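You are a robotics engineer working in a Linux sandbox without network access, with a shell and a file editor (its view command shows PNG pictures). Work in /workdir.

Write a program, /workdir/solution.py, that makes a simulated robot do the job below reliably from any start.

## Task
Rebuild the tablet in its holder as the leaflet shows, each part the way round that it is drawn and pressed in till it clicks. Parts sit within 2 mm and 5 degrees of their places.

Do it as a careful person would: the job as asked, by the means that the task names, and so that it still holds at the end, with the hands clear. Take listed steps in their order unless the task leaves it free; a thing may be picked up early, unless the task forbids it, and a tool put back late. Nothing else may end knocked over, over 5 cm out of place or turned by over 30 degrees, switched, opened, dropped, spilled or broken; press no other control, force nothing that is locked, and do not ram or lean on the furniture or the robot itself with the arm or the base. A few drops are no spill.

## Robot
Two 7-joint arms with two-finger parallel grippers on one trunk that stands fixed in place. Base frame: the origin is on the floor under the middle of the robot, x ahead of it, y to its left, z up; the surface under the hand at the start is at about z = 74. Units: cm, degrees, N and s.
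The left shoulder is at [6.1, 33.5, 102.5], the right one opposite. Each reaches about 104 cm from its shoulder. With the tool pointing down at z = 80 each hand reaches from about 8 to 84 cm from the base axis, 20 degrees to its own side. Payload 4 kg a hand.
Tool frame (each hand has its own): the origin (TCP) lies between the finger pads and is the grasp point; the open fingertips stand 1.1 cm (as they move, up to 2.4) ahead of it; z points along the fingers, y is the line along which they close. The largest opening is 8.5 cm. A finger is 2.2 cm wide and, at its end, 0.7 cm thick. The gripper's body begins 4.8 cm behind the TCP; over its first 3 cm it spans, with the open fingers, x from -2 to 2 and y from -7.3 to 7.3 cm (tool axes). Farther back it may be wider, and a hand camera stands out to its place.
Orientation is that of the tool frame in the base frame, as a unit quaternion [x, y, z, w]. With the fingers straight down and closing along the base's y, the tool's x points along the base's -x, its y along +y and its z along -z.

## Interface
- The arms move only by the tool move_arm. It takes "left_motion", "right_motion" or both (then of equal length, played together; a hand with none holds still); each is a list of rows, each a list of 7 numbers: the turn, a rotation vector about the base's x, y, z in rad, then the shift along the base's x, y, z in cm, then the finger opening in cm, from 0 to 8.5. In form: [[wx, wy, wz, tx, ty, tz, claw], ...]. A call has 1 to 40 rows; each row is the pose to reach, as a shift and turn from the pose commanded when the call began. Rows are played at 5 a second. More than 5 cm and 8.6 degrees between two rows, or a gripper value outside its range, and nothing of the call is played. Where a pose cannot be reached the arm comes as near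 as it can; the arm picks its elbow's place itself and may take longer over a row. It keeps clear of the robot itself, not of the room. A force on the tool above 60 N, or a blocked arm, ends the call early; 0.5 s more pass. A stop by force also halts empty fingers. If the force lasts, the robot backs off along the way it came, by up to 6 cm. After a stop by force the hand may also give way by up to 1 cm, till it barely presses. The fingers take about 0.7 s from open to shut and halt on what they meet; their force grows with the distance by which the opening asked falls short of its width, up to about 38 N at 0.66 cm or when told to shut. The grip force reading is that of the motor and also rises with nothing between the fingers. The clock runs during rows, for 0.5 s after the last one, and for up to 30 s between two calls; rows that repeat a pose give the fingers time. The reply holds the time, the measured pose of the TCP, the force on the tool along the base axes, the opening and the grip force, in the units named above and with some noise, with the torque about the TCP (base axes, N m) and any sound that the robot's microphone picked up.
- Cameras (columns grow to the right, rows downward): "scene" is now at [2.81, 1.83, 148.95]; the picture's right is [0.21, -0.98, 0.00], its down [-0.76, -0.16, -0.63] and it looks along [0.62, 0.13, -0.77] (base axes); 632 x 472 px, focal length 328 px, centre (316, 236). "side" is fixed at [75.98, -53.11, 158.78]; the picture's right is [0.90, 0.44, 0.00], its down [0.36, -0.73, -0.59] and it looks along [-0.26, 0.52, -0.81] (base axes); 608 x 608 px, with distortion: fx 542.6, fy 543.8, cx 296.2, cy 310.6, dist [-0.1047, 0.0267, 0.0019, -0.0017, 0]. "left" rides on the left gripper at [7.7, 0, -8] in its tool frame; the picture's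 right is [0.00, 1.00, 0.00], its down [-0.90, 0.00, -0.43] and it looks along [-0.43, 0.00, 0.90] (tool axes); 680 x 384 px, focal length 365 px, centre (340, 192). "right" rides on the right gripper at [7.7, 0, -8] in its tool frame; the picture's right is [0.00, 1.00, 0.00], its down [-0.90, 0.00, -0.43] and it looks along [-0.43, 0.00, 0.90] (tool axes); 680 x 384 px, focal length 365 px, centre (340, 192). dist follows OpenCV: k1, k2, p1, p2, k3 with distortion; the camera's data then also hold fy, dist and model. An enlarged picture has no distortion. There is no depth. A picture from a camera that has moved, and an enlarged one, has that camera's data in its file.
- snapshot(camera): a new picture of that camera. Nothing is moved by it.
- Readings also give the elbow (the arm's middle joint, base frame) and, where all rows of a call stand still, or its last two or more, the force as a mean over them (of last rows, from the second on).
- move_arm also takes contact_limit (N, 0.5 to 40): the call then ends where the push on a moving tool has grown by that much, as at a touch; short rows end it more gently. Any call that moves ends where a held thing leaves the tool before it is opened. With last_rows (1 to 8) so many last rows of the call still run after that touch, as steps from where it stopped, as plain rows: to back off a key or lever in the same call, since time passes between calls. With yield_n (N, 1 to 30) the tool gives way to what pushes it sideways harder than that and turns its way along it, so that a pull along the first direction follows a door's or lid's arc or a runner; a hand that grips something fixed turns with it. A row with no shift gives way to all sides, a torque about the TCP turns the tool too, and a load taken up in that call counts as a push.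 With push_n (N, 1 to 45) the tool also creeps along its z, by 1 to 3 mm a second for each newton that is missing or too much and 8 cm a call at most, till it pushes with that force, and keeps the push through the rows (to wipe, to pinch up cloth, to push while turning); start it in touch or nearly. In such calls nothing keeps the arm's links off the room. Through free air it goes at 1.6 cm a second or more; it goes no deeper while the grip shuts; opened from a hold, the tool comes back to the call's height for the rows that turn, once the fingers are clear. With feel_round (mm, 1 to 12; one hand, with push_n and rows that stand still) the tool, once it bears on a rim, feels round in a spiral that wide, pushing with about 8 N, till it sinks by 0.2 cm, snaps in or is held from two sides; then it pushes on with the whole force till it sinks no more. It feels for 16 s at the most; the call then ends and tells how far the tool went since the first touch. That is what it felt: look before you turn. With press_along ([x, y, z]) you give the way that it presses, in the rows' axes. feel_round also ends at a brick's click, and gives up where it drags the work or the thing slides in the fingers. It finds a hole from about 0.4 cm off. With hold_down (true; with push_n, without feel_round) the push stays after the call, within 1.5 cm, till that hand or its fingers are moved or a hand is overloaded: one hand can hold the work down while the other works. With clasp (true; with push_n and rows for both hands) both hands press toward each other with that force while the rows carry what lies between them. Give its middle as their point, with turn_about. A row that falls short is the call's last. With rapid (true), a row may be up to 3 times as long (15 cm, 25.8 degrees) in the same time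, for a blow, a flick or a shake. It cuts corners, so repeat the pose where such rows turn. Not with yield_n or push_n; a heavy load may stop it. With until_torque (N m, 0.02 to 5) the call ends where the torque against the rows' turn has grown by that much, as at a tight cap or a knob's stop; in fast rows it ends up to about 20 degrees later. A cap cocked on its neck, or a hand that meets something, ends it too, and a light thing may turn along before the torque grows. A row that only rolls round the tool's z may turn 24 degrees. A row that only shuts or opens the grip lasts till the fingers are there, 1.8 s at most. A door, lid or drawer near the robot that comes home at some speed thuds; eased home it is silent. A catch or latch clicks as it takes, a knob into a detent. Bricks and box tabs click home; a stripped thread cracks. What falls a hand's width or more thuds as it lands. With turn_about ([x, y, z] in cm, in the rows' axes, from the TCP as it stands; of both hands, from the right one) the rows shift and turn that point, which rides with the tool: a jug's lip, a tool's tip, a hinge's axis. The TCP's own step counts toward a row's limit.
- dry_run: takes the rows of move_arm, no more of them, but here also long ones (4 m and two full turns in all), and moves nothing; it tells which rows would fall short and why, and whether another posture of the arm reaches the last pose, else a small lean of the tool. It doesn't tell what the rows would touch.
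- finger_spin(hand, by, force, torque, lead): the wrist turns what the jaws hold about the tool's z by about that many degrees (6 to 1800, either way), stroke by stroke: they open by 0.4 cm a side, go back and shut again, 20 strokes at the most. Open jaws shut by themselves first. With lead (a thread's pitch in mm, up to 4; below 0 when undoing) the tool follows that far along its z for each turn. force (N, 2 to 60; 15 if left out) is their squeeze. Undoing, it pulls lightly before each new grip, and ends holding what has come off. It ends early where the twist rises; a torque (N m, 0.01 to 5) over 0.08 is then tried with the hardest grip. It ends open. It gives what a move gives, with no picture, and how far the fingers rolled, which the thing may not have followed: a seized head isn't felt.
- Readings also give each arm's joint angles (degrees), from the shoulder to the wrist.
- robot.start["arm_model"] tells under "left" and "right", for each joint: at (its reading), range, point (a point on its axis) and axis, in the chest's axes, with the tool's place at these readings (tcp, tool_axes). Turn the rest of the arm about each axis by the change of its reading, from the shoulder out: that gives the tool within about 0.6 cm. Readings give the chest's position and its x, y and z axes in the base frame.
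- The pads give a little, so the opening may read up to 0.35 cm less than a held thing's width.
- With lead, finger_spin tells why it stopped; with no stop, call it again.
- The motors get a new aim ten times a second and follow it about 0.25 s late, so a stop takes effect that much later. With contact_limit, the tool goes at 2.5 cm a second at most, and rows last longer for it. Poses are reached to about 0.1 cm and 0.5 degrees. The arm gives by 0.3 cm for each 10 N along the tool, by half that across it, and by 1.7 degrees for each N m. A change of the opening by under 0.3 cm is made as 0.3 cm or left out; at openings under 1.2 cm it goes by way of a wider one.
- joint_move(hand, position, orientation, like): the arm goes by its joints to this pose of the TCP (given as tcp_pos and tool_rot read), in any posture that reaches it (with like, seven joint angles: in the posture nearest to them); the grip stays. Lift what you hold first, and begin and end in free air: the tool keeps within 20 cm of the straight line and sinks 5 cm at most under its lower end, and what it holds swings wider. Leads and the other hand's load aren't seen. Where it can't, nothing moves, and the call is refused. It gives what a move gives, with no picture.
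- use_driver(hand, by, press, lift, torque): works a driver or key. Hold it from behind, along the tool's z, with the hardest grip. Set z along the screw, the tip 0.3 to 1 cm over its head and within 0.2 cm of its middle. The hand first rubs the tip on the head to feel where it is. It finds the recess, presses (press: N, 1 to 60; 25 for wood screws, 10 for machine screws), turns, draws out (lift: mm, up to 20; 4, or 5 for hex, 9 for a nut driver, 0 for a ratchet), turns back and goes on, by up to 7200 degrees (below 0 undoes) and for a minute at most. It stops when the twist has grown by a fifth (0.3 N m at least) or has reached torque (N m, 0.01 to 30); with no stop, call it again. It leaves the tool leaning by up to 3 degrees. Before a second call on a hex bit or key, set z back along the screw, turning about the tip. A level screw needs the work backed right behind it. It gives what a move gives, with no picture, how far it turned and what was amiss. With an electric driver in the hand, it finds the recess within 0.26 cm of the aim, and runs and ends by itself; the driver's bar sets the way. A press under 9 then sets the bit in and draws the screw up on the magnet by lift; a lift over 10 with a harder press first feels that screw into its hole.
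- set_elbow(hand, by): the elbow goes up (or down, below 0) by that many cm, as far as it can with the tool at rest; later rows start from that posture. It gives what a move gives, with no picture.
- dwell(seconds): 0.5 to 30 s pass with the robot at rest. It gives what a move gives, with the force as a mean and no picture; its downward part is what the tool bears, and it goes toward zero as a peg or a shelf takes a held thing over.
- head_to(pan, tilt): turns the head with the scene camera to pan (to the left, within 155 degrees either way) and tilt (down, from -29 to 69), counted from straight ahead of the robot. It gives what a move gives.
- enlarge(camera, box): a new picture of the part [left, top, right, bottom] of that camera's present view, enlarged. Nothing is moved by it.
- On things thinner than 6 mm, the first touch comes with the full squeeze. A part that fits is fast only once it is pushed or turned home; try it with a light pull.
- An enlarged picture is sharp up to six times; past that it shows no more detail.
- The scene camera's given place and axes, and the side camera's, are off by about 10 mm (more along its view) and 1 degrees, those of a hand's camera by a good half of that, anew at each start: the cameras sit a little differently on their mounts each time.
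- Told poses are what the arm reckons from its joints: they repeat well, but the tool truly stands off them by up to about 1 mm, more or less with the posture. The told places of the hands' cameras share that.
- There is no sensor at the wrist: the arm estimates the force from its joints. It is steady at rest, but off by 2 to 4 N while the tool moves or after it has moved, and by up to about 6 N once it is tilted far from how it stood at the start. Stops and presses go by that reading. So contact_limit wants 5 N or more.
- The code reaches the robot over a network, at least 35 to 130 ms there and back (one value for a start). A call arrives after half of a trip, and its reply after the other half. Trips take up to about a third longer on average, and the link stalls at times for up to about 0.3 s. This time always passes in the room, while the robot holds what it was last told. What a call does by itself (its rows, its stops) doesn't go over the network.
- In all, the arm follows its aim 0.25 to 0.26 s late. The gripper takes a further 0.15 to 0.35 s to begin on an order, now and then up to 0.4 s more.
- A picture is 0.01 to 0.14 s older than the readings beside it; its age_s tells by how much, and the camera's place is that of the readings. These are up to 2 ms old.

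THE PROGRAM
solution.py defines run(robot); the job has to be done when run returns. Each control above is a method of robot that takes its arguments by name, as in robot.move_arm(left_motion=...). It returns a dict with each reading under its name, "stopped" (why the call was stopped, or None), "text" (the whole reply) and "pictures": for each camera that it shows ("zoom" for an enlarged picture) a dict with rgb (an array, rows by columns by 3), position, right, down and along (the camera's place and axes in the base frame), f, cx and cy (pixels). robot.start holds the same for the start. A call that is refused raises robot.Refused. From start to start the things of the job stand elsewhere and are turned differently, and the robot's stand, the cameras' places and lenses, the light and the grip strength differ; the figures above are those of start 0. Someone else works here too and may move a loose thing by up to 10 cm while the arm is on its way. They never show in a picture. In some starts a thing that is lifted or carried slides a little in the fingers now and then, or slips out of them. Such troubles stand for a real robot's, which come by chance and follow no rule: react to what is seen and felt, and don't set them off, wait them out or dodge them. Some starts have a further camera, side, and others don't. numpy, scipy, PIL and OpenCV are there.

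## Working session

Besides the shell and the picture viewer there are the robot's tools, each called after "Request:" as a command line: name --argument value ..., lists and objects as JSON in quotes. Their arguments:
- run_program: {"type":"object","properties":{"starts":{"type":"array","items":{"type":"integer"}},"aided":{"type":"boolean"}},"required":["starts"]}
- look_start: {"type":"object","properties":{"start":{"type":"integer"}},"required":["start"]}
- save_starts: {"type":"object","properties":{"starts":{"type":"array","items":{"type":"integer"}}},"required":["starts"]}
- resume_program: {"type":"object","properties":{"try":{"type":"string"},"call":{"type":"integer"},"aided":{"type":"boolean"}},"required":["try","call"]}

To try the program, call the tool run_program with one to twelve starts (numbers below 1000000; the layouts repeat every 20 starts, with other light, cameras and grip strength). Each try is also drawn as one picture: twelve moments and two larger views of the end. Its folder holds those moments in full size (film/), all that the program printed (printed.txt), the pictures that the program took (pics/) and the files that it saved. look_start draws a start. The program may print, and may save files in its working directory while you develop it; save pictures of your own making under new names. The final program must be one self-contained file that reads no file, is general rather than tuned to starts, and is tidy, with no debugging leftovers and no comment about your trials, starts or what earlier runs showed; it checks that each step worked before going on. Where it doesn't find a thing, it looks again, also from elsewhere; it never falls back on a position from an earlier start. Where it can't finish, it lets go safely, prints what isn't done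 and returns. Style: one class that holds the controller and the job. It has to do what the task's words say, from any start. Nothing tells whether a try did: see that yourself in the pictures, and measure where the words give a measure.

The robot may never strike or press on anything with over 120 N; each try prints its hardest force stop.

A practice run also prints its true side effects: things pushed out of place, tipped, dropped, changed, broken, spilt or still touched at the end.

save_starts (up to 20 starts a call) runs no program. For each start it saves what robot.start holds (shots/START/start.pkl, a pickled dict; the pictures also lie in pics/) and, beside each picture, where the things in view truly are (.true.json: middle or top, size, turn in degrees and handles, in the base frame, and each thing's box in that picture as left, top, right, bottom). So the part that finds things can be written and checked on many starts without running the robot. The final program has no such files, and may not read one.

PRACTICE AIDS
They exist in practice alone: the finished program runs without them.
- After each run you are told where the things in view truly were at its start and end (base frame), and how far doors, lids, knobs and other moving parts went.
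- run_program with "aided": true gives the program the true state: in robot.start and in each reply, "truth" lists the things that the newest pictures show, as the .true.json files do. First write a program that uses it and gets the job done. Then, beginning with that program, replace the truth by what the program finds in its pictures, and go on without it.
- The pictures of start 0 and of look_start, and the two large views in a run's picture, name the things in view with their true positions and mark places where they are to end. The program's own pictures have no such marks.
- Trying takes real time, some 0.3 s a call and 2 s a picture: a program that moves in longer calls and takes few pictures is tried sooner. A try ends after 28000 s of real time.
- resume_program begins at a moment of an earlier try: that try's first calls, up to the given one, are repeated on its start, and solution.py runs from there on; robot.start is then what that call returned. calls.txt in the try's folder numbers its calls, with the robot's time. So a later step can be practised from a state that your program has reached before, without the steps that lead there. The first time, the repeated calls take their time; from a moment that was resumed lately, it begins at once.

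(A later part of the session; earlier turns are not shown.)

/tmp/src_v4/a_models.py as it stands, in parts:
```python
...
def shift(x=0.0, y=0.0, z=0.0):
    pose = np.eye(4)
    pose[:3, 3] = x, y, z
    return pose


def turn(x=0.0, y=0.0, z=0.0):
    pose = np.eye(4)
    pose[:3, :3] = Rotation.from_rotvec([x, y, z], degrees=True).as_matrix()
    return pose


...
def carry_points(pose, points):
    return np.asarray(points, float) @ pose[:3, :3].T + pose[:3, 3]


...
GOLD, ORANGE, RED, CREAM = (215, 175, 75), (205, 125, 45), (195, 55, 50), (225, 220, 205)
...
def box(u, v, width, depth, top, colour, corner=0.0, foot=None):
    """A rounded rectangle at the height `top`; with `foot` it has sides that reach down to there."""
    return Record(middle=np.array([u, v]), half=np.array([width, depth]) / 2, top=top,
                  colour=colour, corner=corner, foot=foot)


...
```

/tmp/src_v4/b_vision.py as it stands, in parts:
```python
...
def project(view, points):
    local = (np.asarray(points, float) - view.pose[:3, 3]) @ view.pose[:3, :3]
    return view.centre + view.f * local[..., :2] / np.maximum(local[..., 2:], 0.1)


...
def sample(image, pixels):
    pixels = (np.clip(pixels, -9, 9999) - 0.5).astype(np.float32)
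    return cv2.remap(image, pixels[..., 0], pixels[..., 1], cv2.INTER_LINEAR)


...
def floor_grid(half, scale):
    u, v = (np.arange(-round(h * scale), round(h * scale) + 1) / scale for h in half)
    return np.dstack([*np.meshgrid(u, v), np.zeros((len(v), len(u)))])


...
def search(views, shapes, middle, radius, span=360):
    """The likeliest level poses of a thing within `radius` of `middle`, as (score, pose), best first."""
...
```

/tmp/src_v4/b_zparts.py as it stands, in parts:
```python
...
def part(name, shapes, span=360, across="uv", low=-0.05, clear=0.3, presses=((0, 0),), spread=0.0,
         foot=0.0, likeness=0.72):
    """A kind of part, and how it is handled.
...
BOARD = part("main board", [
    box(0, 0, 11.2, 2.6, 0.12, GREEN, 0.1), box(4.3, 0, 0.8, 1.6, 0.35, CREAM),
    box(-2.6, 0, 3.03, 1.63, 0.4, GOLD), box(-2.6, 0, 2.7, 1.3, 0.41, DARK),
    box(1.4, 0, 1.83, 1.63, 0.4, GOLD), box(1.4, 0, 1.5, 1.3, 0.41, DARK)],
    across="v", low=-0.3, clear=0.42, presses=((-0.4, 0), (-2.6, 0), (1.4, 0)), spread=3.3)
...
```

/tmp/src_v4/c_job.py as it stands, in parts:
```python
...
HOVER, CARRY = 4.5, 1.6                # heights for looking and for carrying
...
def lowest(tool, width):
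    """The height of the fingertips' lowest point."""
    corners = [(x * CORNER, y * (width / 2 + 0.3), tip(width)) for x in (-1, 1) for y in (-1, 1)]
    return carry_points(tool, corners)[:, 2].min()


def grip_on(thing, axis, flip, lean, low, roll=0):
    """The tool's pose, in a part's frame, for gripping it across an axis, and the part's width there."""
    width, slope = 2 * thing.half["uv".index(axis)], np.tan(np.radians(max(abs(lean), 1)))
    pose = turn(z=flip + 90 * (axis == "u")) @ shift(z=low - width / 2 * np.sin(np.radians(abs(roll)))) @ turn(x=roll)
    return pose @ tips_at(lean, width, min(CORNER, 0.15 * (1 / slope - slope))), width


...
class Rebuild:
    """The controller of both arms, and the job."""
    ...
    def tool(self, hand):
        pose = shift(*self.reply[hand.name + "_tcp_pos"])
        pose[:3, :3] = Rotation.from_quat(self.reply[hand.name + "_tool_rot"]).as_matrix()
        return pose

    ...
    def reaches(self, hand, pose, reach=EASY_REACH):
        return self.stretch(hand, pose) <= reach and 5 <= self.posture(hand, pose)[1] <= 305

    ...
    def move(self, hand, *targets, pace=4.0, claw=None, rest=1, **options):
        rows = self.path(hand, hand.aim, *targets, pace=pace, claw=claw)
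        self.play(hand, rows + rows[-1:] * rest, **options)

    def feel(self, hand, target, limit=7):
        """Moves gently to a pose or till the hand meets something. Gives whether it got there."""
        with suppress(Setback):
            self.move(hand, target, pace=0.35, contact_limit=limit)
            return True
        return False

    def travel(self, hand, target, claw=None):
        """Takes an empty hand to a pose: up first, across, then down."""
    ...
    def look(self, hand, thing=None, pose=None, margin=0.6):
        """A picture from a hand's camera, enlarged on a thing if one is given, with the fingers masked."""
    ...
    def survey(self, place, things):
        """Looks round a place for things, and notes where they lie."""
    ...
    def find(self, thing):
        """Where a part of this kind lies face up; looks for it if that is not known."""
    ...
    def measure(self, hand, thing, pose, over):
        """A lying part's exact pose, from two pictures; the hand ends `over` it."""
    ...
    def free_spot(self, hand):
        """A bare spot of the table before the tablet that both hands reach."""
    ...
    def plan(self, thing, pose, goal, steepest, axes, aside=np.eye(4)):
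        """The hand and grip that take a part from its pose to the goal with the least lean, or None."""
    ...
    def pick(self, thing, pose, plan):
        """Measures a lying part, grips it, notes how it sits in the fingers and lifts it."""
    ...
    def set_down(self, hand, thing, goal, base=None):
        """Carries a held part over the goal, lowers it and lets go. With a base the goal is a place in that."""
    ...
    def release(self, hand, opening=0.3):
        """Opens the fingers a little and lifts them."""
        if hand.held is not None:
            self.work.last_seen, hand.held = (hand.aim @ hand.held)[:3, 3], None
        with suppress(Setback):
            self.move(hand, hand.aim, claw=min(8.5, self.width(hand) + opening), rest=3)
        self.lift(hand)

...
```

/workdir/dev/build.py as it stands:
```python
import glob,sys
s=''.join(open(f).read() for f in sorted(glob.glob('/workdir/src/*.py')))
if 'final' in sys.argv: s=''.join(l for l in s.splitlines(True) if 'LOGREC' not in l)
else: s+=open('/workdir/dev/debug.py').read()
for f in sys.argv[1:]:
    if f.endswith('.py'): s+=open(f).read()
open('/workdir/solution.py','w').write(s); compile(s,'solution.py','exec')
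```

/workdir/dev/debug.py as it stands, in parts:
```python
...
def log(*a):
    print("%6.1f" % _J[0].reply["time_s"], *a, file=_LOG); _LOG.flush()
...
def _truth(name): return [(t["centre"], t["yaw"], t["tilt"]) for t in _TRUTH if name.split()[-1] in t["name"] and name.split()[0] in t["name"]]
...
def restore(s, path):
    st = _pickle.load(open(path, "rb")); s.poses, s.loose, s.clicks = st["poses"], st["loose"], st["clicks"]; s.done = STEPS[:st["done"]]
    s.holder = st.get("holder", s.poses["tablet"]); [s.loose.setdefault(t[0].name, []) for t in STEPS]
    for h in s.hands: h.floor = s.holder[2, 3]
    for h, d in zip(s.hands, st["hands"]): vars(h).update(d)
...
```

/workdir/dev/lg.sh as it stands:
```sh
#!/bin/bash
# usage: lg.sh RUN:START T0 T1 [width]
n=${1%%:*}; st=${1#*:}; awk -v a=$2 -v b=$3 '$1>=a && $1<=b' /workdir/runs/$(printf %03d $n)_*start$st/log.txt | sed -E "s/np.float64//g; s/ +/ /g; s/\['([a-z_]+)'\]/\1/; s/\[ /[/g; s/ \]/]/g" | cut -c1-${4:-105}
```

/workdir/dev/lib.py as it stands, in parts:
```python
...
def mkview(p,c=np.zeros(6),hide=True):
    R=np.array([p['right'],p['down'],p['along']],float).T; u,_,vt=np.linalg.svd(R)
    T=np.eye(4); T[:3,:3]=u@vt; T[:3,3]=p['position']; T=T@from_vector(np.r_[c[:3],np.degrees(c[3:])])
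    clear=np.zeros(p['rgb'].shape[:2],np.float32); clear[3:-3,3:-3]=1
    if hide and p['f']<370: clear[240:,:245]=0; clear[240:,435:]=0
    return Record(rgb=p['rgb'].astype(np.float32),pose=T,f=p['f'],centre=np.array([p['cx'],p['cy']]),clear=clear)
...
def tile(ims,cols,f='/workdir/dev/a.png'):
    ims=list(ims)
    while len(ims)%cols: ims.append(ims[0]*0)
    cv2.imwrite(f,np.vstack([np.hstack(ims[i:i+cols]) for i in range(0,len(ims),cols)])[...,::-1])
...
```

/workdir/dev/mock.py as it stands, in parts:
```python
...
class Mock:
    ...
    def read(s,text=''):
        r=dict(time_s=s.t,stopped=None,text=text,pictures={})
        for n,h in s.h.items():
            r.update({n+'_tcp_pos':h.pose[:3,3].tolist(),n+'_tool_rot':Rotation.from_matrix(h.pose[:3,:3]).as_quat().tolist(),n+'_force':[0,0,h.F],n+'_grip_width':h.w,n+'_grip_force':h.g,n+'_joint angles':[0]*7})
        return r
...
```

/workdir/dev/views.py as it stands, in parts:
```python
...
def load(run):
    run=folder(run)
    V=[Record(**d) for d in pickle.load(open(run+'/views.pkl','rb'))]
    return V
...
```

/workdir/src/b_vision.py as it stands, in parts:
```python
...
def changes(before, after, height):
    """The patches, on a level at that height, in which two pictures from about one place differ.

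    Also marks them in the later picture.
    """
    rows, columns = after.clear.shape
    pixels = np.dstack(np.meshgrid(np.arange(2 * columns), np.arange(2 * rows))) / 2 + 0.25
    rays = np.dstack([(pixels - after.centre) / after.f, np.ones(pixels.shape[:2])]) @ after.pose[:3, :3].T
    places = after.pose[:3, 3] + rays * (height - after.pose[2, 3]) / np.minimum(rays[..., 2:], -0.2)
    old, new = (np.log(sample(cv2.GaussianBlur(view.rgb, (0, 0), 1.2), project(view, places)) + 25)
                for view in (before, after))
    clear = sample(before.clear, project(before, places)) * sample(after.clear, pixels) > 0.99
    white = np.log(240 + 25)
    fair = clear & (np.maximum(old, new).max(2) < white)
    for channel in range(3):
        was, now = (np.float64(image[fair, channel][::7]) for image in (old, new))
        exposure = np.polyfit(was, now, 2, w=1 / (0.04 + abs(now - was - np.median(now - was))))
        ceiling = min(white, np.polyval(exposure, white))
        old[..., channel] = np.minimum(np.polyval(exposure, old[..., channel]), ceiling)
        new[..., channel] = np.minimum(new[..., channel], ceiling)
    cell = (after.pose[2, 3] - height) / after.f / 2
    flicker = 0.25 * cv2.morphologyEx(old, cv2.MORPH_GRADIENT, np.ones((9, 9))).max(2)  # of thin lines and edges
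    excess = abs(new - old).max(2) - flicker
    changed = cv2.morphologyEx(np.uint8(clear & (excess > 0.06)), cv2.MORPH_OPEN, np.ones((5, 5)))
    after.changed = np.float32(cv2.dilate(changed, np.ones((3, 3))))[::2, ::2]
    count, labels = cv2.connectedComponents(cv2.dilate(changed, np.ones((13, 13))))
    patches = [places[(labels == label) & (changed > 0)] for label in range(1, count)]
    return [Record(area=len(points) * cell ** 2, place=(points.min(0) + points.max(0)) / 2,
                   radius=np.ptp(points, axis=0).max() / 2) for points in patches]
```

```bash
cd /workdir && grep -v "PLAN\|  lie \|text:" runs/033_start101/log.txt | awk '$1>=3135 && $1<=3290' | grep -v "'view_from\|'park'\|'recognise'\|'approach\|'lift'" | sed -E "s/np.float64//g; s/ +/ /g; s/\[ /[/g; s/ q \[.*//" | cut -c1-140 | head -48; python3 dev/why.py room 33:101 33:106 s=4,5,6,7 n=2 cols=4 k=0.5
```

```text
3135.6 ['_sd2'] r err [-0.02 -0.01 -0. ] F [0.3 0.8 0.3] w 1.89 0.0
3135.6 !! fit_part dropped on purpose
3137.0 ['release'] r err [-0.01 -0.03 0.02] F [0.1 1. -0.1] w 2.19 0.0
3147.5 changes [(2.5, [64.7, 5.4]), (0.3, [49.5, -28.7])]
3159.9 RECOGNISE [64.67 5.1 76.13] None truth [([64.6, 5.3, 76.3], 43.0, 168)]
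3173.4 RECOGNISE [49.11 -29.15 74.38] None truth [([64.6, 5.3, 76.3], 43.0, 168)]
3186.6 RECOGNISE [64.57 5.11 76.13] ('DOWN', array([64.54, 5.35, 75.94, 0. , 0. , -90. ])) truth [([64.6, 5.3, 76.3], 43.0, 168)]
3186.6 GRIPS 0 ['v+0.0', 'v-0.8', 'v+0.8', 'u+0.8', 'u+0.0', 'u-0.8'] half [0.6 0.6] at [64.54 5.35 75.64 0. 0. -90. ]
3191.6 RELAY [4. -12. -1.95 -0. -0. -0. ]
3198.6 ['feel'] l err [0.02 -0.05 0.35] F [-1.5 -1.5 5.2] w 1.97 0.2
3200.0 ['grasp'] l err [-0.02 -0.08 0.17] F [-1.5 -0.3 3.3] w 1.51 24.6
3201.8 ['clear_away'] l err [0. 0.01 -0. ] F [1.1 -0.5 -1.1] w 1.51 24.4
3204.2 ['set_down'] l err [0.01 0.02 -0.03] F [0.7 0. -1. ] w 1.51 24.0
3204.2 slid [0.19 0.1 -0. 0. 0. 0. ] match 0.79 w 1.51
3206.5 !! play the left arm stopped: stopped in row 7 (left hand): the force on the tool changed by as much as was asked; the commanded pose
3206.5 ['set_down'] l err [0. 0. 0.] F [1. -0.6 1.2] w 0.41 0.4
3206.5 !! fit_part the left arm stopped: stopped in row 7 (left hand): the force on the tool changed by as much as was asked; the commanded 
3207.8 ['release'] l err [0.03 -0.01 -0.03] F [1.6 -0.2 2. ] w 0.81 0.1
3217.9 changes [(477.3, [53.9, -10.4]), (0.4, [49.5, -28.9])]
3221.8 RECOGNISE [53.6 -10.37 74.38] ('DOWN', array([52.72, -6.78, 75.29, -0. , -0. , -90. ])) truth [([52.7, -6.8, 75.7], 42.0, 172)]
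3221.8 GRIPS 0 ['u+0.0', 'u+0.8', 'u-0.8', 'v+0.0', 'v+0.8', 'v-0.8'] half [0.6 0.6] at [52.72 -6.78 74.99 0. 0. -90. ]
3228.4 RELAY [4. -12. -1.95 -0. -0. -0. ]
3233.8 !! play the right arm stopped: stopped in row 14 (right hand): the force on the tool changed by as much as was asked; the commanded p
3233.8 ['feel'] r err [0. 0. 0.] F [-0.6 0.7 1.8] w 2.05 0.1
3233.8 !! fit_part there is no room for the fingers
3235.2 ['release'] r err [0. 0. 0.02] F [-0.2 1.1 0.9] w 2.35 0.0
3245.2 changes [(478.6, [53.9, -10.3]), (0.4, [49.5, -28.8])]
3249.0 RECOGNISE [53.61 -10.27 74.38] ('DOWN', array([52.74, -6.79, 75.37, -0. , -0. , -90. ])) truth [([52.7, -6.8, 75.7], 41.0, 172)]
3249.0 GRIPS 1 ['u+0.0', 'u+0.8', 'u-0.8', 'v+0.0', 'v+0.8', 'v-0.8'] half [0.6 0.6] at [52.74 -6.79 75.07 0. 0. -90. ]
3255.6 RELAY [4. -12. -1.95 -0. -0. -0. ]
3260.9 !! play the right arm stopped: stopped in row 13 (right hand): the force on the tool changed by as much as was asked; the commanded p
3260.9 ['feel'] r err [0. 0. 0.] F [-0.8 -0.2 3. ] w 1.97 0.3
3260.9 !! fit_part there is no room for the fingers
3262.3 ['release'] r err [-0.01 0.02 0.01] F [-0.6 0.5 1.3] w 2.27 0.1
3272.5 changes [(477.0, [53.8, -10.6]), (0.5, [49.5, -28.9])]
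3276.3 RECOGNISE [53.56 -10.56 74.38] ('DOWN', array([52.73, -6.81, 75.39, 0. , -0. , -90. ])) truth [([52.7, -6.8, 75.7], 41.0, 172)]
3276.3 GRIPS 2 ['u+0.0', 'u+0.8', 'u-0.8', 'v+0.0', 'v+0.8', 'v-0.8'] half [0.6 0.6] at [52.73 -6.81 75.09 0. 0. -90. ]
3283.7 ['draw'] r err [-0.01 -0.04 -0.02] F [0.3 -0.1 -0.4] w 0.0 27.9
3287.4 !! play the right arm stopped: stopped in row 15 (right hand): the force on the tool changed by as much as was asked; the commanded p
3287.4 ['feel'] r err [0. 0. 0.] F [-0.5 0.2 1.4] w 0.0 27.7
3288.6 ['draw'] r err [0.07 0.03 0.36] F [-1. 0.1 7.1] w 0.0 27.1
33:101 #5 3233  [ 49.57 -28.47 75.48 0. -0. -90. ] z-floor -0.45 match 1.00 |  ['feel'] r err [0. 0. 0.] F [-0.6 0.7 1.8] w 2.05 0.1
33:101 #5 3260  [ 49.57 -28.47 75.48 0. -0. -90. ] z-floor -0.45 match 1.00 |  ['feel'] r err [0. 0. 0.] F [-0.8 -0.2 3. ] w 1.97 0.3
33:101 #6 3685  [ 51.47 -6.5 75.09 0. -0. -101.45] z-floor -0.85 match 0.88 |  ['feel'] l err [0. 0. 0.] F [-1.2 1.4 2.9] w 2.19 0.0
33:101 #6 3759  [ 53.25 -7.8 75.43 0. -0. -106.29] z-floor -0.51 match 0.80 |  ['feel'] l err [ 0.15 -0.04 0.37] F [-1.6 1.3 6.5] w 2.19 0.2
33:106 #4 2869  [ 54.66 11.5 73.96 0. -0. -75.14] z-floor -1.99 match 0.74 |  ['feel'] r err [0.08 0.05 0.51] F [-3.2 2. 8.4] w 1.81 0.1
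33:106 #4 2918  [ 54.66 11.5 73.96 0. -0. -75.14] z-floor -1.99 match 0.74 |  ['feel'] l err [0. 0. 0.] F [0.2 1.4 3.2] w 1.81 0.0
33:106 #5 3383  [ 63.75 -0.36 73.93 -0. -0. -90. ] z-floor -2.01 match 0.74 |  ['feel'] l err [0. 0. 0.] F [0.6 1.3 2.5] w 1.89 0.1
33:106 #5 3414  [ 63.75 -0.36 73.93 -0. -0. -90. ] z-floor -2.01 match 0.74 |  ['feel'] r err [0. 0. 0.] F [-1.2 0.5 2. ] w 2.0 0.2
33:106 #7 3946  [ 69.96 -18.62 75.3 0. -0. -31.95] z-floor -0.65 match 0.73 |  ['feel'] r err [0.26 0.06 0.59] F [-0.4 0.1 9.2] w 3.18 0.7
33:106 #7 3979  [ 69.96 -18.62 75.3 0. -0. -31.95] z-floor -0.65 match 0.73 |  ['feel'] r err [0.26 0.08 0.78] F [0.7 1.1 9.4] w 3.29 0.9
```

View /workdir/dev/a.png

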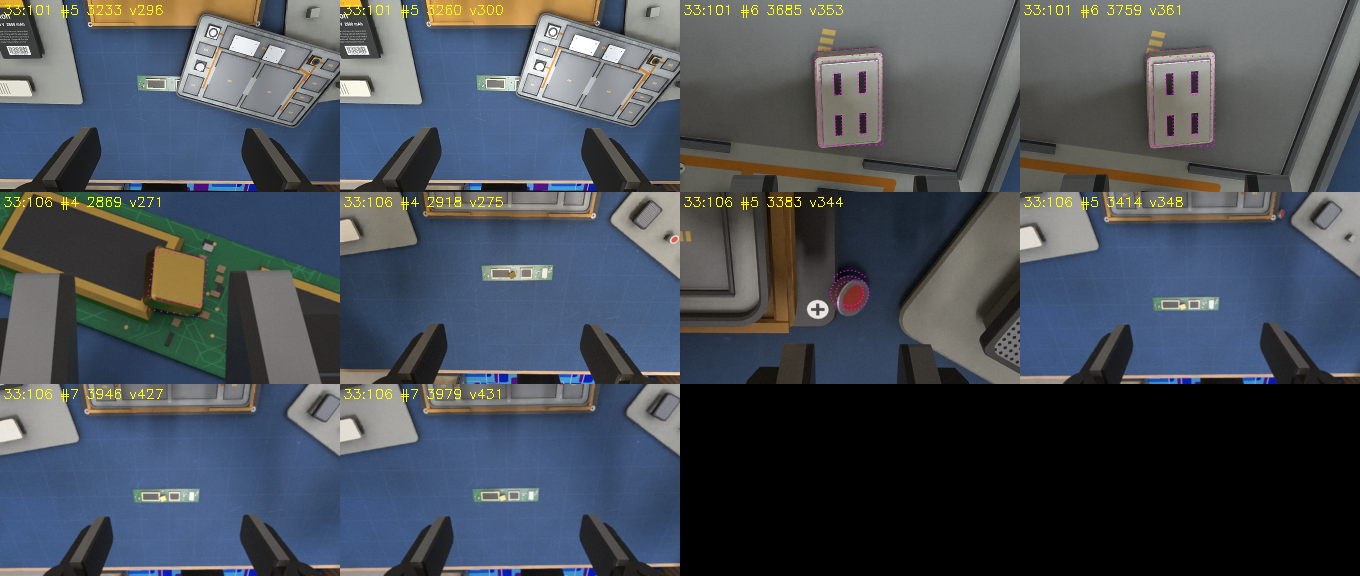

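```bash
cd /workdir && cat > dev/p_boss.py <<'EOF'

def main(robot):
    j = Rebuild(robot); restore(j, "/workdir/runs/033_start117/state00.pkl")
    pose = j.find(BOARD); hand = j.hands[0]
    spot = j.free_spot(hand)
    j.pick(BOARD, pose, j.plan(BOARD, pose, spot, 16, "v")); pose = j.set_down(hand, BOARD, spot)
    for name, u, axis, width, under, low in (("wide v", -2.6, "v", 1.63, 0.15, 0.05), ("both u", -0.9, "u", 6.43, 0.15, 0.05), ("conn v", 4.3, "v", 1.6, 0.15, 0.05),
                                   ("wide v hard", -2.6, "v", 1.63, 0.4, -0.1), ("edge v", 0, "v", 2.6, 0.15, -0.3), ("conn u", 4.3, "u", 0.8, 0.15, 0.05), ("conn+boss u", 2.6, "u", 4.2, 0.15, 0.05), ("edge end", 0, "v", 2.6, 0.08, -0.1)):
        try:
            boss = part("x", [box(0, 0, *((width, 1) if axis == "u" else (1, width)), 0.4, GOLD)])
            grip = shift(u) @ grip_on(boss, axis, 0, 0, low)[0]
            if not j.reaches(hand, shift(z=HOVER) @ pose @ grip): grip = shift(u) @ grip_on(boss, axis, 180, 0, low)[0]
            over = shift(z=HOVER) @ pose @ grip
            j.travel(hand, over, claw=width + 0.5)
            pose = j.measure(hand, BOARD, pose, over)
            j.feel(hand, pose @ grip, 9)
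            j.move(hand, pose @ grip, claw=width + 0.2, rest=2)
            j.move(hand, pose @ grip, claw=width - under, rest=4)
            log("TRY", name, "w", j.width(hand), j.reply["left_grip_force"], "tip over foot %.2f" % (lowest(j.tool(hand), j.width(hand)) - pose[2, 3]))
            v = j.look(hand, BOARD, pose)
            j.move(hand, shift(z=2) @ pose @ grip, pace=0.3, rest=3)
            v = j.look(hand, BOARD, shift(z=2) @ pose)
            log("   lifted w", j.width(hand), j.reply["left_grip_force"], _truth("main board"))
            j.move(hand, shift(0, 8, 4) @ pose @ grip, shift(z=2) @ pose @ grip, pace=3, rest=3)
            v = j.look(hand, BOARD, shift(z=2) @ pose)
            log("   carried w", j.width(hand), j.reply["left_grip_force"], _truth("main board"))
            j.move(hand, shift(z=0.1) @ pose @ grip, pace=0.3, rest=1)
        except Setback as e: log("   FAIL", name, e)
        j.release(hand)
        j.loose["main board"] = []; j.survey(pose[:3, 3], [BOARD]); pose = j.loose["main board"].pop()
EOF
python3 dev/build.py dev/p_boss.py
```

```text
(no output)
```

Request:
resume_program --try "033_start117" --call 58 --aided true

```text
start 117: the program ran to its end; ended at 386 s after 156 calls; force stops 0; side effects: none; picture: runs/034_start117/film.png
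truly, at the start (base frame, cm): main board middle [63.4, 33.2, 75.7], turned -102.0 degrees; large camera middle [65.9, -15.3, 75.8], turned -126.0 degrees; small camera middle [55.1, -21.6, 75.8], turned -126.0 degrees; card reader middle [56.7, -29.3, 75.7], turned -30.0 degrees; vibration motor middle [53.4, -13.9, 75.7], turned -121.0 degrees; headphone socket middle [61.2, -12.2, 75.8], turned -120.0 degrees; charging board middle [50.4, -18.5, 75.7], turned -121.0 degrees; antenna module middle [62.8, -20.0, 75.7], turned -34.0 degrees; loudspeaker middle [56.5, -9.2, 75.8], turned -122.0 degrees; loudspeaker middle [47.3, -23.2, 75.8], turned -120.0 degrees; tablet battery middle [56.1, 39.8, 75.7], turned -101.0 degrees; tablet battery middle [54.0, 30.4, 75.7], turned -101.0 degrees; wide shield middle [59.8, -24.6, 75.7], turned -32.0 degrees; small shield middle [52.0, -26.3, 75.7], turned -126.0 degrees; back cover middle [79.1, -18.5, 77.0], turned -92.0 degrees; camera window middle [58.1, -16.9, 75.7], turned -126.0 degrees
truly, at the end (base frame, cm): main board middle [48.8, 10.0, 74.2], turned -89.0 degrees; large camera middle [65.9, -15.3, 75.8], turned -126.0 degrees; small camera middle [55.1, -21.6, 75.8], turned -126.0 degrees; card reader middle [56.7, -29.3, 75.7], turned -30.0 degrees; vibration motor middle [53.4, -13.9, 75.7], turned -121.0 degrees; headphone socket middle [61.2, -12.2, 75.8], turned -120.0 degrees; charging board middle [50.4, -18.5, 75.7], turned -121.0 degrees; antenna module middle [62.8, -20.0, 75.7], turned -34.0 degrees; loudspeaker middle [56.5, -9.2, 75.8], turned -122.0 degrees; loudspeaker middle [47.3, -23.2, 75.8], turned -120.0 degrees; tablet battery middle [56.1, 39.8, 75.7], turned -101.0 degrees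; tablet battery middle [54.0, 30.4, 75.7], turned -101.0 degrees; wide shield middle [59.8, -24.6, 75.7], turned -32.0 degrees; small shield middle [52.0, -26.3, 75.7], turned -126.0 degrees; back cover middle [79.1, -18.5, 77.0], turned -92.0 degrees; camera window middle [58.1, -16.9, 75.7], turned -126.0 degrees
```

```bash
cd /workdir && grep "TRY\|lifted\|carried\|FAIL\|CRASH" runs/034_start117/log.txt | cut -c1-170
```

```text
 166.8 TRY wide v w 1.73 20.3 tip over foot 0.17
 167.8    FAIL wide v the left arm stopped: stopped in row 3 (left hand): the held thing left the tool; the commanded pose is now the measured one
 192.3    FAIL both u the left arm stopped: stopped in row 5 (left hand): the held thing left the tool; the commanded pose is now the measured one
 217.0 TRY conn v w 1.4 0.8 tip over foot 0.21
 219.7    lifted w 1.4 0.1 [([48.6, 10.3, 74.2], -90.0, 0)]
 222.2    carried w 1.4 0.1 [([48.6, 10.3, 74.2], -90.0, 0)]
 246.5    FAIL wide v hard the left arm stopped: stopped in row 2 (left hand): the held thing left the tool; the commanded pose is now the measured one
 269.0 TRY edge v w 2.59 0.5 tip over foot 0.06
 271.7    lifted w 2.57 0.1 [([48.6, 10.2, 74.2], -89.0, 0)]
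 274.2    carried w 2.57 0.1 [([48.6, 10.2, 74.2], -89.0, 0)]
 303.3 TRY conn u w 0.57 1.1 tip over foot 0.33
 306.0    lifted w 0.57 0.1 [([48.8, 10.2, 74.2], -89.0, 0)]
 308.6    carried w 0.57 0.1 [([48.8, 10.2, 74.2], -89.0, 0)]
 337.6 TRY conn+boss u w 4.08 0.1 tip over foot 0.26
 340.3    lifted w 4.08 0.0 [([48.8, 10.1, 74.2], -89.0, 0)]
 342.9    carried w 4.08 0.0 [([48.8, 10.1, 74.2], -89.0, 0)]
 369.7 TRY edge end w 2.43 1.7 tip over foot 0.04
 372.4    lifted w 2.4 0.2 [([48.8, 10.0, 74.2], -89.0, 0)]
 374.9    carried w 2.4 0.1 [([48.8, 10.0, 74.2], -89.0, 0)]
```

```bash
cd /workdir && for s in 101 106 113; do echo == $s; grep -v "PLAN\|  lie \|text:" runs/033_start$s/log.txt | awk '$1>=140 && $1<=290' | grep "RECOG\|GRIPS\|feel\|grasp\|clear_away\|fit_part\|DRAW\|measured" | sed -E "s/np.float64//g; s/ +/ /g; s/\[ /[/g; s/ q \[.*//; s/array//; s/RECOGNISE \[[^]]*\]/REC/" | cut -c1-135 | head -17; done
```

```text
== 101
 147.6 measured [66.32 22.95 75.47 -0. -0. -90.96] z-floor -0.48 match 0.97
 150.8 ['feel'] l err [0.04 0.02 -0.02] F [-1.4 1.2 1.6] w 3.35 0.1
 152.8 ['grasp'] l err [0.04 0.02 -0.02] F [-1.1 1.2 1.5] w 2.59 18.3
 156.2 !! fit_part dropped on purpose
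 171.3 REC ('UP', ([67.49, 12.31, 75.35, -7.01, -8.27, -90.52])) truth [([67.5, 12.4, 75.7], -91.0, 9)]
 171.3 GRIPS 0 ['v+3.3', 'v-3.3', 'v+0.0'] half [5.56 1.3 ] at [67.49 12.35 74.09 -0. -0. -90.83]
 189.4 ['feel'] l err [0.01 0.02 0.36] F [-2.4 1.4 6.1] w 3.43 1.5
 190.8 ['grasp'] l err [0.06 -0. 0.25] F [-2.4 1.6 5.2] w 2.57 18.6
 192.6 ['clear_away'] l err [-0.02 -0.02 0. ] F [0.2 1.1 -0.2] w 2.57 18.6
 214.4 measured [53.04 -7.26 73.95 0. 0. -90.57] z-floor -1.98 match 0.97
 218.5 ['feel'] r err [0.04 -0.02 0.06] F [1.3 0.9 3.9] w 3.4 0.0
 220.3 ['grasp'] r err [0.02 0.06 0.22] F [0.9 0. 5.6] w 2.35 2.5
 220.3 !! fit_part the grip missed it
 243.6 REC ('UP', ([53.18, -7.18, 73.9 , -0. , -0. , -90.82])) truth [([53.2, -7.2, 74.2], -90.0, 0)]
 243.6 GRIPS 0 ['v-3.4', 'v+3.4', 'v+0.0'] half [5.6 1.3] at [53.18 -7.18 73.6 -0. -0. -90.82]
 256.5 ['feel'] r err [0.01 0.01 0.38] F [0.3 -0.6 7.5] w 3.48 1.4
 258.4 ['grasp'] r err [0.11 0.12 0.3 ] F [1.1 0.3 6.4] w 2.19 0.3
== 106
 140.2 measured [77.38 39.62 75.46 -0. -0. -80.92] z-floor -0.48 match 0.92
 143.7 ['feel'] l err [-0.03 -0. -0.02] F [-0.9 1.2 1.6] w 3.37 0.1
 145.5 ['grasp'] l err [-0.03 -0.01 0.01] F [-0.7 1.3 1.5] w 2.59 17.3
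 149.2 !! fit_part dropped on purpose
 164.0 REC ('UP', ([75.99, 26.52, 75.57, -10.72, -3.48, -82.52])) truth [([76.0, 26.5, 75.7], -83.0, 10)]
 164.0 GRIPS 0 ['v-3.3', 'v+0.0', 'v+3.3'] half [5.58 1.31] at [76. 26.55 74.28 0. 0. -82.35]
 176.7 ['feel'] l err [-0.02 0.04 0.26] F [-3. 0.8 5.4] w 3.48 0.0
 178.1 ['grasp'] l err [0.03 0.05 0.24] F [-2.4 0.3 4.6] w 2.59 24.4
 179.9 ['clear_away'] l err [-0.01 -0. 0.03] F [-0.8 1.3 0.9] w 2.59 24.1
 195.3 measured [53.91 8.02 73.95 0. 0. -89.73] z-floor -1.99 match 0.95
 199.5 ['feel'] l err [0. -0.04 0.06] F [0. 0.6 2.8] w 3.37 0.1
 201.3 ['grasp'] l err [0.01 -0.08 0.21] F [-1.8 1.8 7.1] w 2.33 1.5
 201.3 !! fit_part the grip missed it
 217.3 REC ('UP', ([54.04, 8. , 73.9 , 0. , 0. , -89.54])) truth [([54.1, 8.0, 74.2], -90.0, 0)]
 217.3 GRIPS 0 ['v-3.4', 'v+3.4', 'v+0.0'] half [5.6 1.3] at [54.04 8. 73.6 0. 0. -89.54]
 230.2 ['feel'] l err [0.01 -0.02 0.38] F [-2. 3.7 9.4] w 3.44 1.7
 232.2 ['grasp'] l err [0.11 -0.08 0.32] F [-0.2 1. 5.5] w 2.15 0.0
== 113
 145.7 measured [78.55 41.48 75.55 -0. 0. -62.07] z-floor -0.47 match 0.93
 148.9 ['feel'] l err [-0.02 0. -0.07] F [-1.6 -0.6 0.9] w 3.44 0.1
 150.7 ['grasp'] l err [-0.01 0. -0.03] F [-1.6 -0.6 0.9] w 2.6 17.0
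 154.1 !! fit_part dropped on purpose
 168.8 REC ('UP', ([77.65, 38.99, 75.21, 18.16, -10.34, -64.61])) truth [([77.6, 38.9, 75.3], -65.0, 20)]
 168.8 GRIPS 0 ['v+3.4', 'v+0.0', 'v-3.4'] half [5.61 1.29] at [77.59 38.96 74.37 0. 0. -65.12]
 181.9 ['feel'] l err [0.04 0.02 0.27] F [-0.9 1. 5.2] w 3.44 0.1
 183.3 ['grasp'] l err [0.03 0.01 0.29] F [-0.3 0.6 4.4] w 2.4 15.9
 185.1 ['clear_away'] l err [0.06 -0.03 0.03] F [-0.3 0.7 -1. ] w 2.4 17.7
 200.8 measured [54.43 10.79 74.06 0. 0. -91.8 ] z-floor -1.96 match 0.97
 205.1 ['feel'] l err [-0.05 0.02 0.06] F [-0.7 -0.1 0. ] w 3.44 0.1
 207.5 !! play the left arm stopped: stopped in row 4 (left hand): the held thing left the tool; the commanded pose is now the measured
 207.5 ['grasp'] l err [0. 0. 0.] F [-2.3 1.2 0.8] w 2.28 0.0
 207.5 !! fit_part the left arm stopped: stopped in row 4 (left hand): the held thing left the tool; the commanded pose is now the meas
 223.2 REC ('UP', ([55.01, 10.71, 74. , 0. , 0. , -91.89])) truth [([55.0, 10.7, 74.2], -92.0, 0)]
 223.2 GRIPS 0 ['v+0.0', 'v-3.4', 'v+3.4'] half [5.6 1.3] at [55.01 10.71 73.7 -0. -0. -91.89]
 234.5 measured [55.02 10.71 74.03 0. 0. -91.85] z-floor -1.99 match 0.97
```

```bash
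cd /workdir && dev/lg.sh 33:117 167 196 130 | grep -v "text"; python3 - <<'EOF'
exec(open('/workdir/dev/views.py').read().split("if __name__")[0])
V=load('33:117')
for v in V:
    if 160<v.t<260 and 'sight' in v.tag: print(v.tag,round(v.t),[(t['centre'],t['yaw'],t['tilt']) for t in v.truth if t['name']=='main board'])
EOF
```

```text
 167.9 hover l err [0.01 -0.01 0.01] F [-0.2 -1.4 -0.7] w 0.0 35.5 q [12 60 -19 50 17 72 -27]
 167.9 refresh l tablet [-0. -0.03 0.02 -0.13] holder [-0. -0.03 -0.13] match 0.98
 167.9 CHECK [-3.92 -0.96 0. -0.04] match 0.94 
 169.4 draw l err [-0.02 -0.02 0.05] F [0.1 -0.1 -0.4] w 3.27 0.0 q [12 60 -19 50 17 72 -27]
 173.1 !! play the left arm stopped: stopped in row 15 (left hand): the force on the tool changed by as much as was asked; the com
 173.1 feel l err [0. 0. 0.] F [0.9 -0.6 2.4] w 3.27 0.5 q [12 63 -18 52 17 67 -27]
 174.1 draw l err [0.08 -0.04 0.23] F [0.3 -0.7 2.7] w 3.27 0.4 q [12 63 -18 52 17 67 -27]
 177.7 draw l err [0.02 -0.04 0.07] F [1.5 -0.3 1.4] w 3.27 0.3 q [16 66 -17 44 17 72 -28]
 179.4 lift l err [0.03 -0.03 0.05] F [-0.3 -1.8 -1.] w 3.27 0.0 q [16 64 -17 41 16 77 -28]
 179.4 DRAW [0.97 -3.92] 0.35
 180.5 hover l err [0.02 0.01 -0.07] F [-0.8 -1.2 -0.5] w 0.0 35.2 q [17 64 -17 41 16 77 -28]
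 180.5 refresh l tablet [0.02 0. 0.02 -0.01] holder [0.02 -0.02 -0.14] match 0.93
 180.5 CHECK [0.5 -0.47 -0. -179.24] match 0.68 
 183.1 draw l err [0.02 0.05 -0.05] F [0.2 -0.9 0.1] w 3.27 0.0 q [18 64 -17 41 16 77 -30]
 186.8 feel l err [0.11 0. 0.36] F [-1.4 0.5 4.2] w 3.32 0.2 q [18 66 -16 43 16 72 -30]
 192.8 draw l err [-0.09 -0.03 0.15] F [-0.8 -0.9 3.7] w 3.32 0.2 q [9 72 -46 42 45 78 141]
 194.5 lift l err [0. -0.02 0.04] F [0.7 0.6 -0.6] w 3.27 0.2 q [9 69 -47 40 44 82 142]
 194.5 DRAW [0.47 1.3] 0.35
 195.6 hover l err [0.09 0.09 0.03] F [1. 0.3 -0.1] w 0.0 35.3 q [10 69 -47 38 44 83 143]
 195.6 refresh l tablet [-0.04 0.05 -0. -0.01] holder [-0.02 0.02 -0.15] match 0.95
 195.6 CHECK [1.04 0.43 0. 173.19] match 0.61 Traceback (most recent call last):
  File "<stdin>", line 2, in <module>
  File "<string>", line 9, in load
FileNotFoundError: [Errno 2] No such file or directory: '/workdir/runs/033_start117/views.pkl'
```

```bash
cd /workdir && for f in runs/02[2-9]_*/log.txt runs/031_*/log.txt; do awk -v f=$f '/ STEP /{s=$3" "$4" "$5} /!! fit_part/ && (/left the tool/||/slipped/){print f, $1, s}' $f; done | cut -c6-70; python3 - <<'EOF'
import glob,re
for f in sorted(glob.glob('/workdir/runs/0[23]*/log.txt')):
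    s='';o=[]
    for l in open(f):
        if ' STEP ' in l: s=l.split()[2]
        if ' slid ' in l:
            v=[float(x) for x in re.search(r'\[(.*?)\]',l)[1].split()]
            if max(map(abs,v[:2]))>0.08: o.append('%s:%.2f'%(s,max(map(abs,v[:2]))))
    if o: print(f[14:28],' '.join(o))
EOF
```

```text
022_start9/log.txt 176.2 0 main board
024_start0/log.txt 298.4 4 small camera
024_start0/log.txt 435.3 6 card reader
024_start9/log.txt 246.6 2 small shield
024_start9/log.txt 1155.7 13 battery call
024_start9/log.txt 1180.3 13 battery call
024_start9/log.txt 1204.0 13 battery call
024_start9/log.txt 1265.7 13 battery call
028_start0/log.txt 607.4 2 small shield
031_start39/log.txt 689.0 6 card reader
024_start13/lo 4:0.26
024_start9/log 8:0.11
028_start0/log 2:0.11 4:0.11 6:0.13
029_start7/log 2:0.13
029_start8/log 8:0.10
030_start11/lo 16:0.13
030_start12/lo 6:0.41 9:0.14 11:0.09
030_start14/lo 11:0.15
031_start40/lo 8:0.12
033_start101/l 0:0.15 1:0.22 3:0.27 5:0.19 6:0.29 10:0.13 10:0.28 12:0.69 13:0.41 13:0.96 13:0.95 13:0.16 13:0.74 13:0.10 16:0.14 16:0.20 16:0.33
033_start106/l 0:0.09 1:0.33 1:0.18 1:0.11 4:0.21 5:0.14 6:0.32 7:0.10 9:0.11 11:0.53 13:0.35 16:0.25
033_start113/l 0:0.22 1:0.11 3:0.18 5:0.27 10:0.23 11:0.52 12:0.64 13:0.48 16:0.17
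033_start117/l 1:0.20 2:0.17 2:0.13 2:0.21 4:0.39 6:0.36 6:0.33
```

```bash
cd /workdir && grep -v "PLAN\|  lie \|text:" runs/033_start106/log.txt | awk '$1>=3340 && $1<=3720' | grep "RECOG\|GRIPS\|feel\|grasp\|clear_away\|DRAW\|'draw" | sed -E "s/np.float64//g; s/ +/ /g; s/\[ /[/g; s/ q \[.*//; s/array//; s/RECOGNISE \[[^]]*\]/REC/; s/half.*//" | cut -c1-125 | head -44
```

```text
3340.6 ['grasp'] l err [0.05 -0.02 0.03] F [0.4 1.1 -0.2] w 1.18 18.7
3359.6 REC ('UP', ([63.76, -0.49, 74.09, -0. , -0. , -90. ])) truth [([63.8, -0.4, 74.5], -112.0, 37)]
3359.6 GRIPS 0 ['v+0.0', 'v+0.8', 'v-0.8', 'u+0.8', 'u+0.0', 'u-0.8'] 
3383.3 ['feel'] l err [0. 0. 0.] F [0.6 1.3 2.5] w 1.89 0.1
3398.5 REC ('UP', ([63.76, -0.31, 74.3 , 29.08, 23.78, -85.15])) truth [([63.8, -0.4, 74.5], -112.0, 37)]
3398.5 GRIPS 1 ['v+0.0', 'v+0.8', 'v-0.8', 'u+0.8', 'u-0.8', 'u+0.0'] 
3414.1 ['feel'] r err [0. 0. 0.] F [-1.2 0.5 2. ] w 2.0 0.2
3430.6 REC ('UP', ([63.76, -0.31, 74.31, 27.62, 25.33, -86.4 ])) truth [([63.8, -0.4, 74.5], -112.0, 37)]
3430.6 GRIPS 2 ['v+0.0', 'v+0.8', 'v-0.8', 'u+0.8', 'u-0.8', 'u+0.0'] 
3438.5 ['draw'] r err [0.03 0.04 -0.03] F [-1.3 0.7 0.8] w 0.0 37.1
3442.1 ['feel'] r err [0.04 0.05 0.38] F [-2.9 -0.8 6.3] w 0.0 37.0
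3443.1 ['draw'] r err [0.07 0.06 0.53] F [-3.6 -1.4 8. ] w 0.0 37.2
3446.3 ['draw'] r err [0.06 0.49 0.49] F [0.1 5.3 6.9] w 0.0 36.4
3448.2 DRAW [0. -2.6] 0.5
3463.4 REC ('UP', ([63.81, -0.49, 74.23, -0. , 0. , -90. ])) truth [([63.8, -0.4, 74.5], -112.0, 36)]
3463.4 GRIPS 3 ['v+0.0', 'v+0.8', 'v-0.8', 'u+0.8', 'u+0.0', 'u-0.8'] 
3476.4 ['feel'] r err [0. 0. 0.] F [0.8 0.8 1.4] w 2.04 0.0
3494.3 REC ('UP', ([63.8 , -0.5 , 74.24, -0. , 0. , -90. ])) truth [([63.8, -0.4, 74.5], -112.0, 36)]
3494.3 GRIPS 4 ['v+0.0', 'v+0.8', 'v-0.8', 'u+0.8', 'u+0.0', 'u-0.8'] 
3507.0 ['feel'] r err [0. 0. 0.] F [0.2 0.6 0.6] w 2.0 0.1
3522.9 REC ('UP', ([63.77, -0.48, 74.18, -0. , 0. , -90. ])) truth [([63.8, -0.4, 74.5], -112.0, 36)]
3522.9 GRIPS 5 ['v+0.0', 'v+0.8', 'v-0.8', 'u+0.8', 'u+0.0', 'u-0.8'] 
3529.2 ['draw'] r err [-0.01 0.02 0.01] F [-0.3 1. 1.1] w 0.0 36.6
3532.9 ['feel'] r err [0. 0. 0.] F [-1.5 0. 1.7] w 0.0 36.8
3534.2 ['draw'] r err [0.06 0.05 0.38] F [-3.1 -0.9 6.5] w 0.0 37.1
3537.4 ['draw'] r err [-0.01 0.08 0.1 ] F [-1.1 1.2 1.4] w 0.0 37.3
3539.2 DRAW [1.84 -1.84] 0.5
3554.6 REC ('UP', ([63.84, -0.53, 74.31, -0. , 0. , -90. ])) truth [([63.8, -0.4, 74.5], -108.0, 36)]
3554.6 GRIPS 6 ['v+0.0', 'v+0.8', 'v-0.8', 'u+0.8', 'u+0.0', 'u-0.8'] 
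3575.9 ['feel'] l err [0. 0. 0.] F [0.2 0.3 1.4] w 1.89 0.0
3591.6 REC None truth [([63.8, -0.4, 74.5], -108.0, 36)]
3598.6 REC ('UP', ([63.82, -0.49, 74.18, -0. , 0. , -90. ])) truth [([63.8, -0.4, 74.5], -108.0, 36)]
3598.6 GRIPS 7 ['v+0.0', 'v+0.8', 'v-0.8', 'u+0.8', 'u+0.0', 'u-0.8'] 
3610.7 ['feel'] r err [0. 0. 0.] F [-0.3 0.8 2. ] w 1.96 0.1
3626.0 REC ('UP', ([63.8 , -0.46, 74.03, 0. , 0. , -90. ])) truth [([63.8, -0.4, 74.5], -108.0, 36)]
3626.0 GRIPS 8 ['v+0.0', 'v+0.8', 'v-0.8', 'u+0.8', 'u+0.0', 'u-0.8'] 
3632.9 ['draw'] r err [-0.01 0.02 0. ] F [-0.9 -0.1 0.4] w 0.0 36.9
3636.6 ['feel'] r err [0. 0. 0.] F [-0.8 0. 2.2] w 0.0 36.8
3637.9 ['draw'] r err [0.06 0.05 0.38] F [-2.9 -1. 7. ] w 0.0 37.3
3641.2 ['draw'] r err [-0.01 0.06 -0.01] F [-0.7 3.2 0.3] w 0.0 36.8
3642.7 DRAW [0. -2.6] 0.5
3658.6 REC ('UP', ([63.85, -0.59, 74.54, 0. , 0. , -90. ])) truth [([63.7, -0.3, 74.5], -101.0, 40)]
3658.6 GRIPS 9 ['v+0.0', 'v+0.8', 'v-0.8', 'u+0.8', 'u+0.0', 'u-0.8'] 
3680.2 ['feel'] l err [0. 0. 0.] F [1.3 -1.5 1.5] w 1.89 0.0
```

```bash
cd /workdir && cat > /tmp/e.py <<'EOF'
exec(open('/workdir/dev/views.py').read().split("if __name__")[0])
ims=[]
for n in range(20):
    f=glob.glob('/workdir/shots/%d/pics/*scene.png'%n)[0]; c=json.load(open(f[:-4]+'.json'))
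    c['rgb']=cv2.imread(f)[...,::-1].copy(); v=mkview(c,hide=False)
    g=floor_grid((40,25),4); P=shift(45,5,74)@turn(z=-90)
    im=sample(v.rgb,project(v,carry_points(P,g)))[::-1].astype(np.uint8).copy()
    for x in (30,40): cv2.line(im,(0,100-(x-45)*4),(20,100-(x-45)*4),(255,255,0))
    cv2.putText(im,str(n),(3,14),0,0.5,(255,255,0),1); ims.append(im)
tile(ims,4)
EOF
python3 /tmp/e.py
```

```text
(no output)
```

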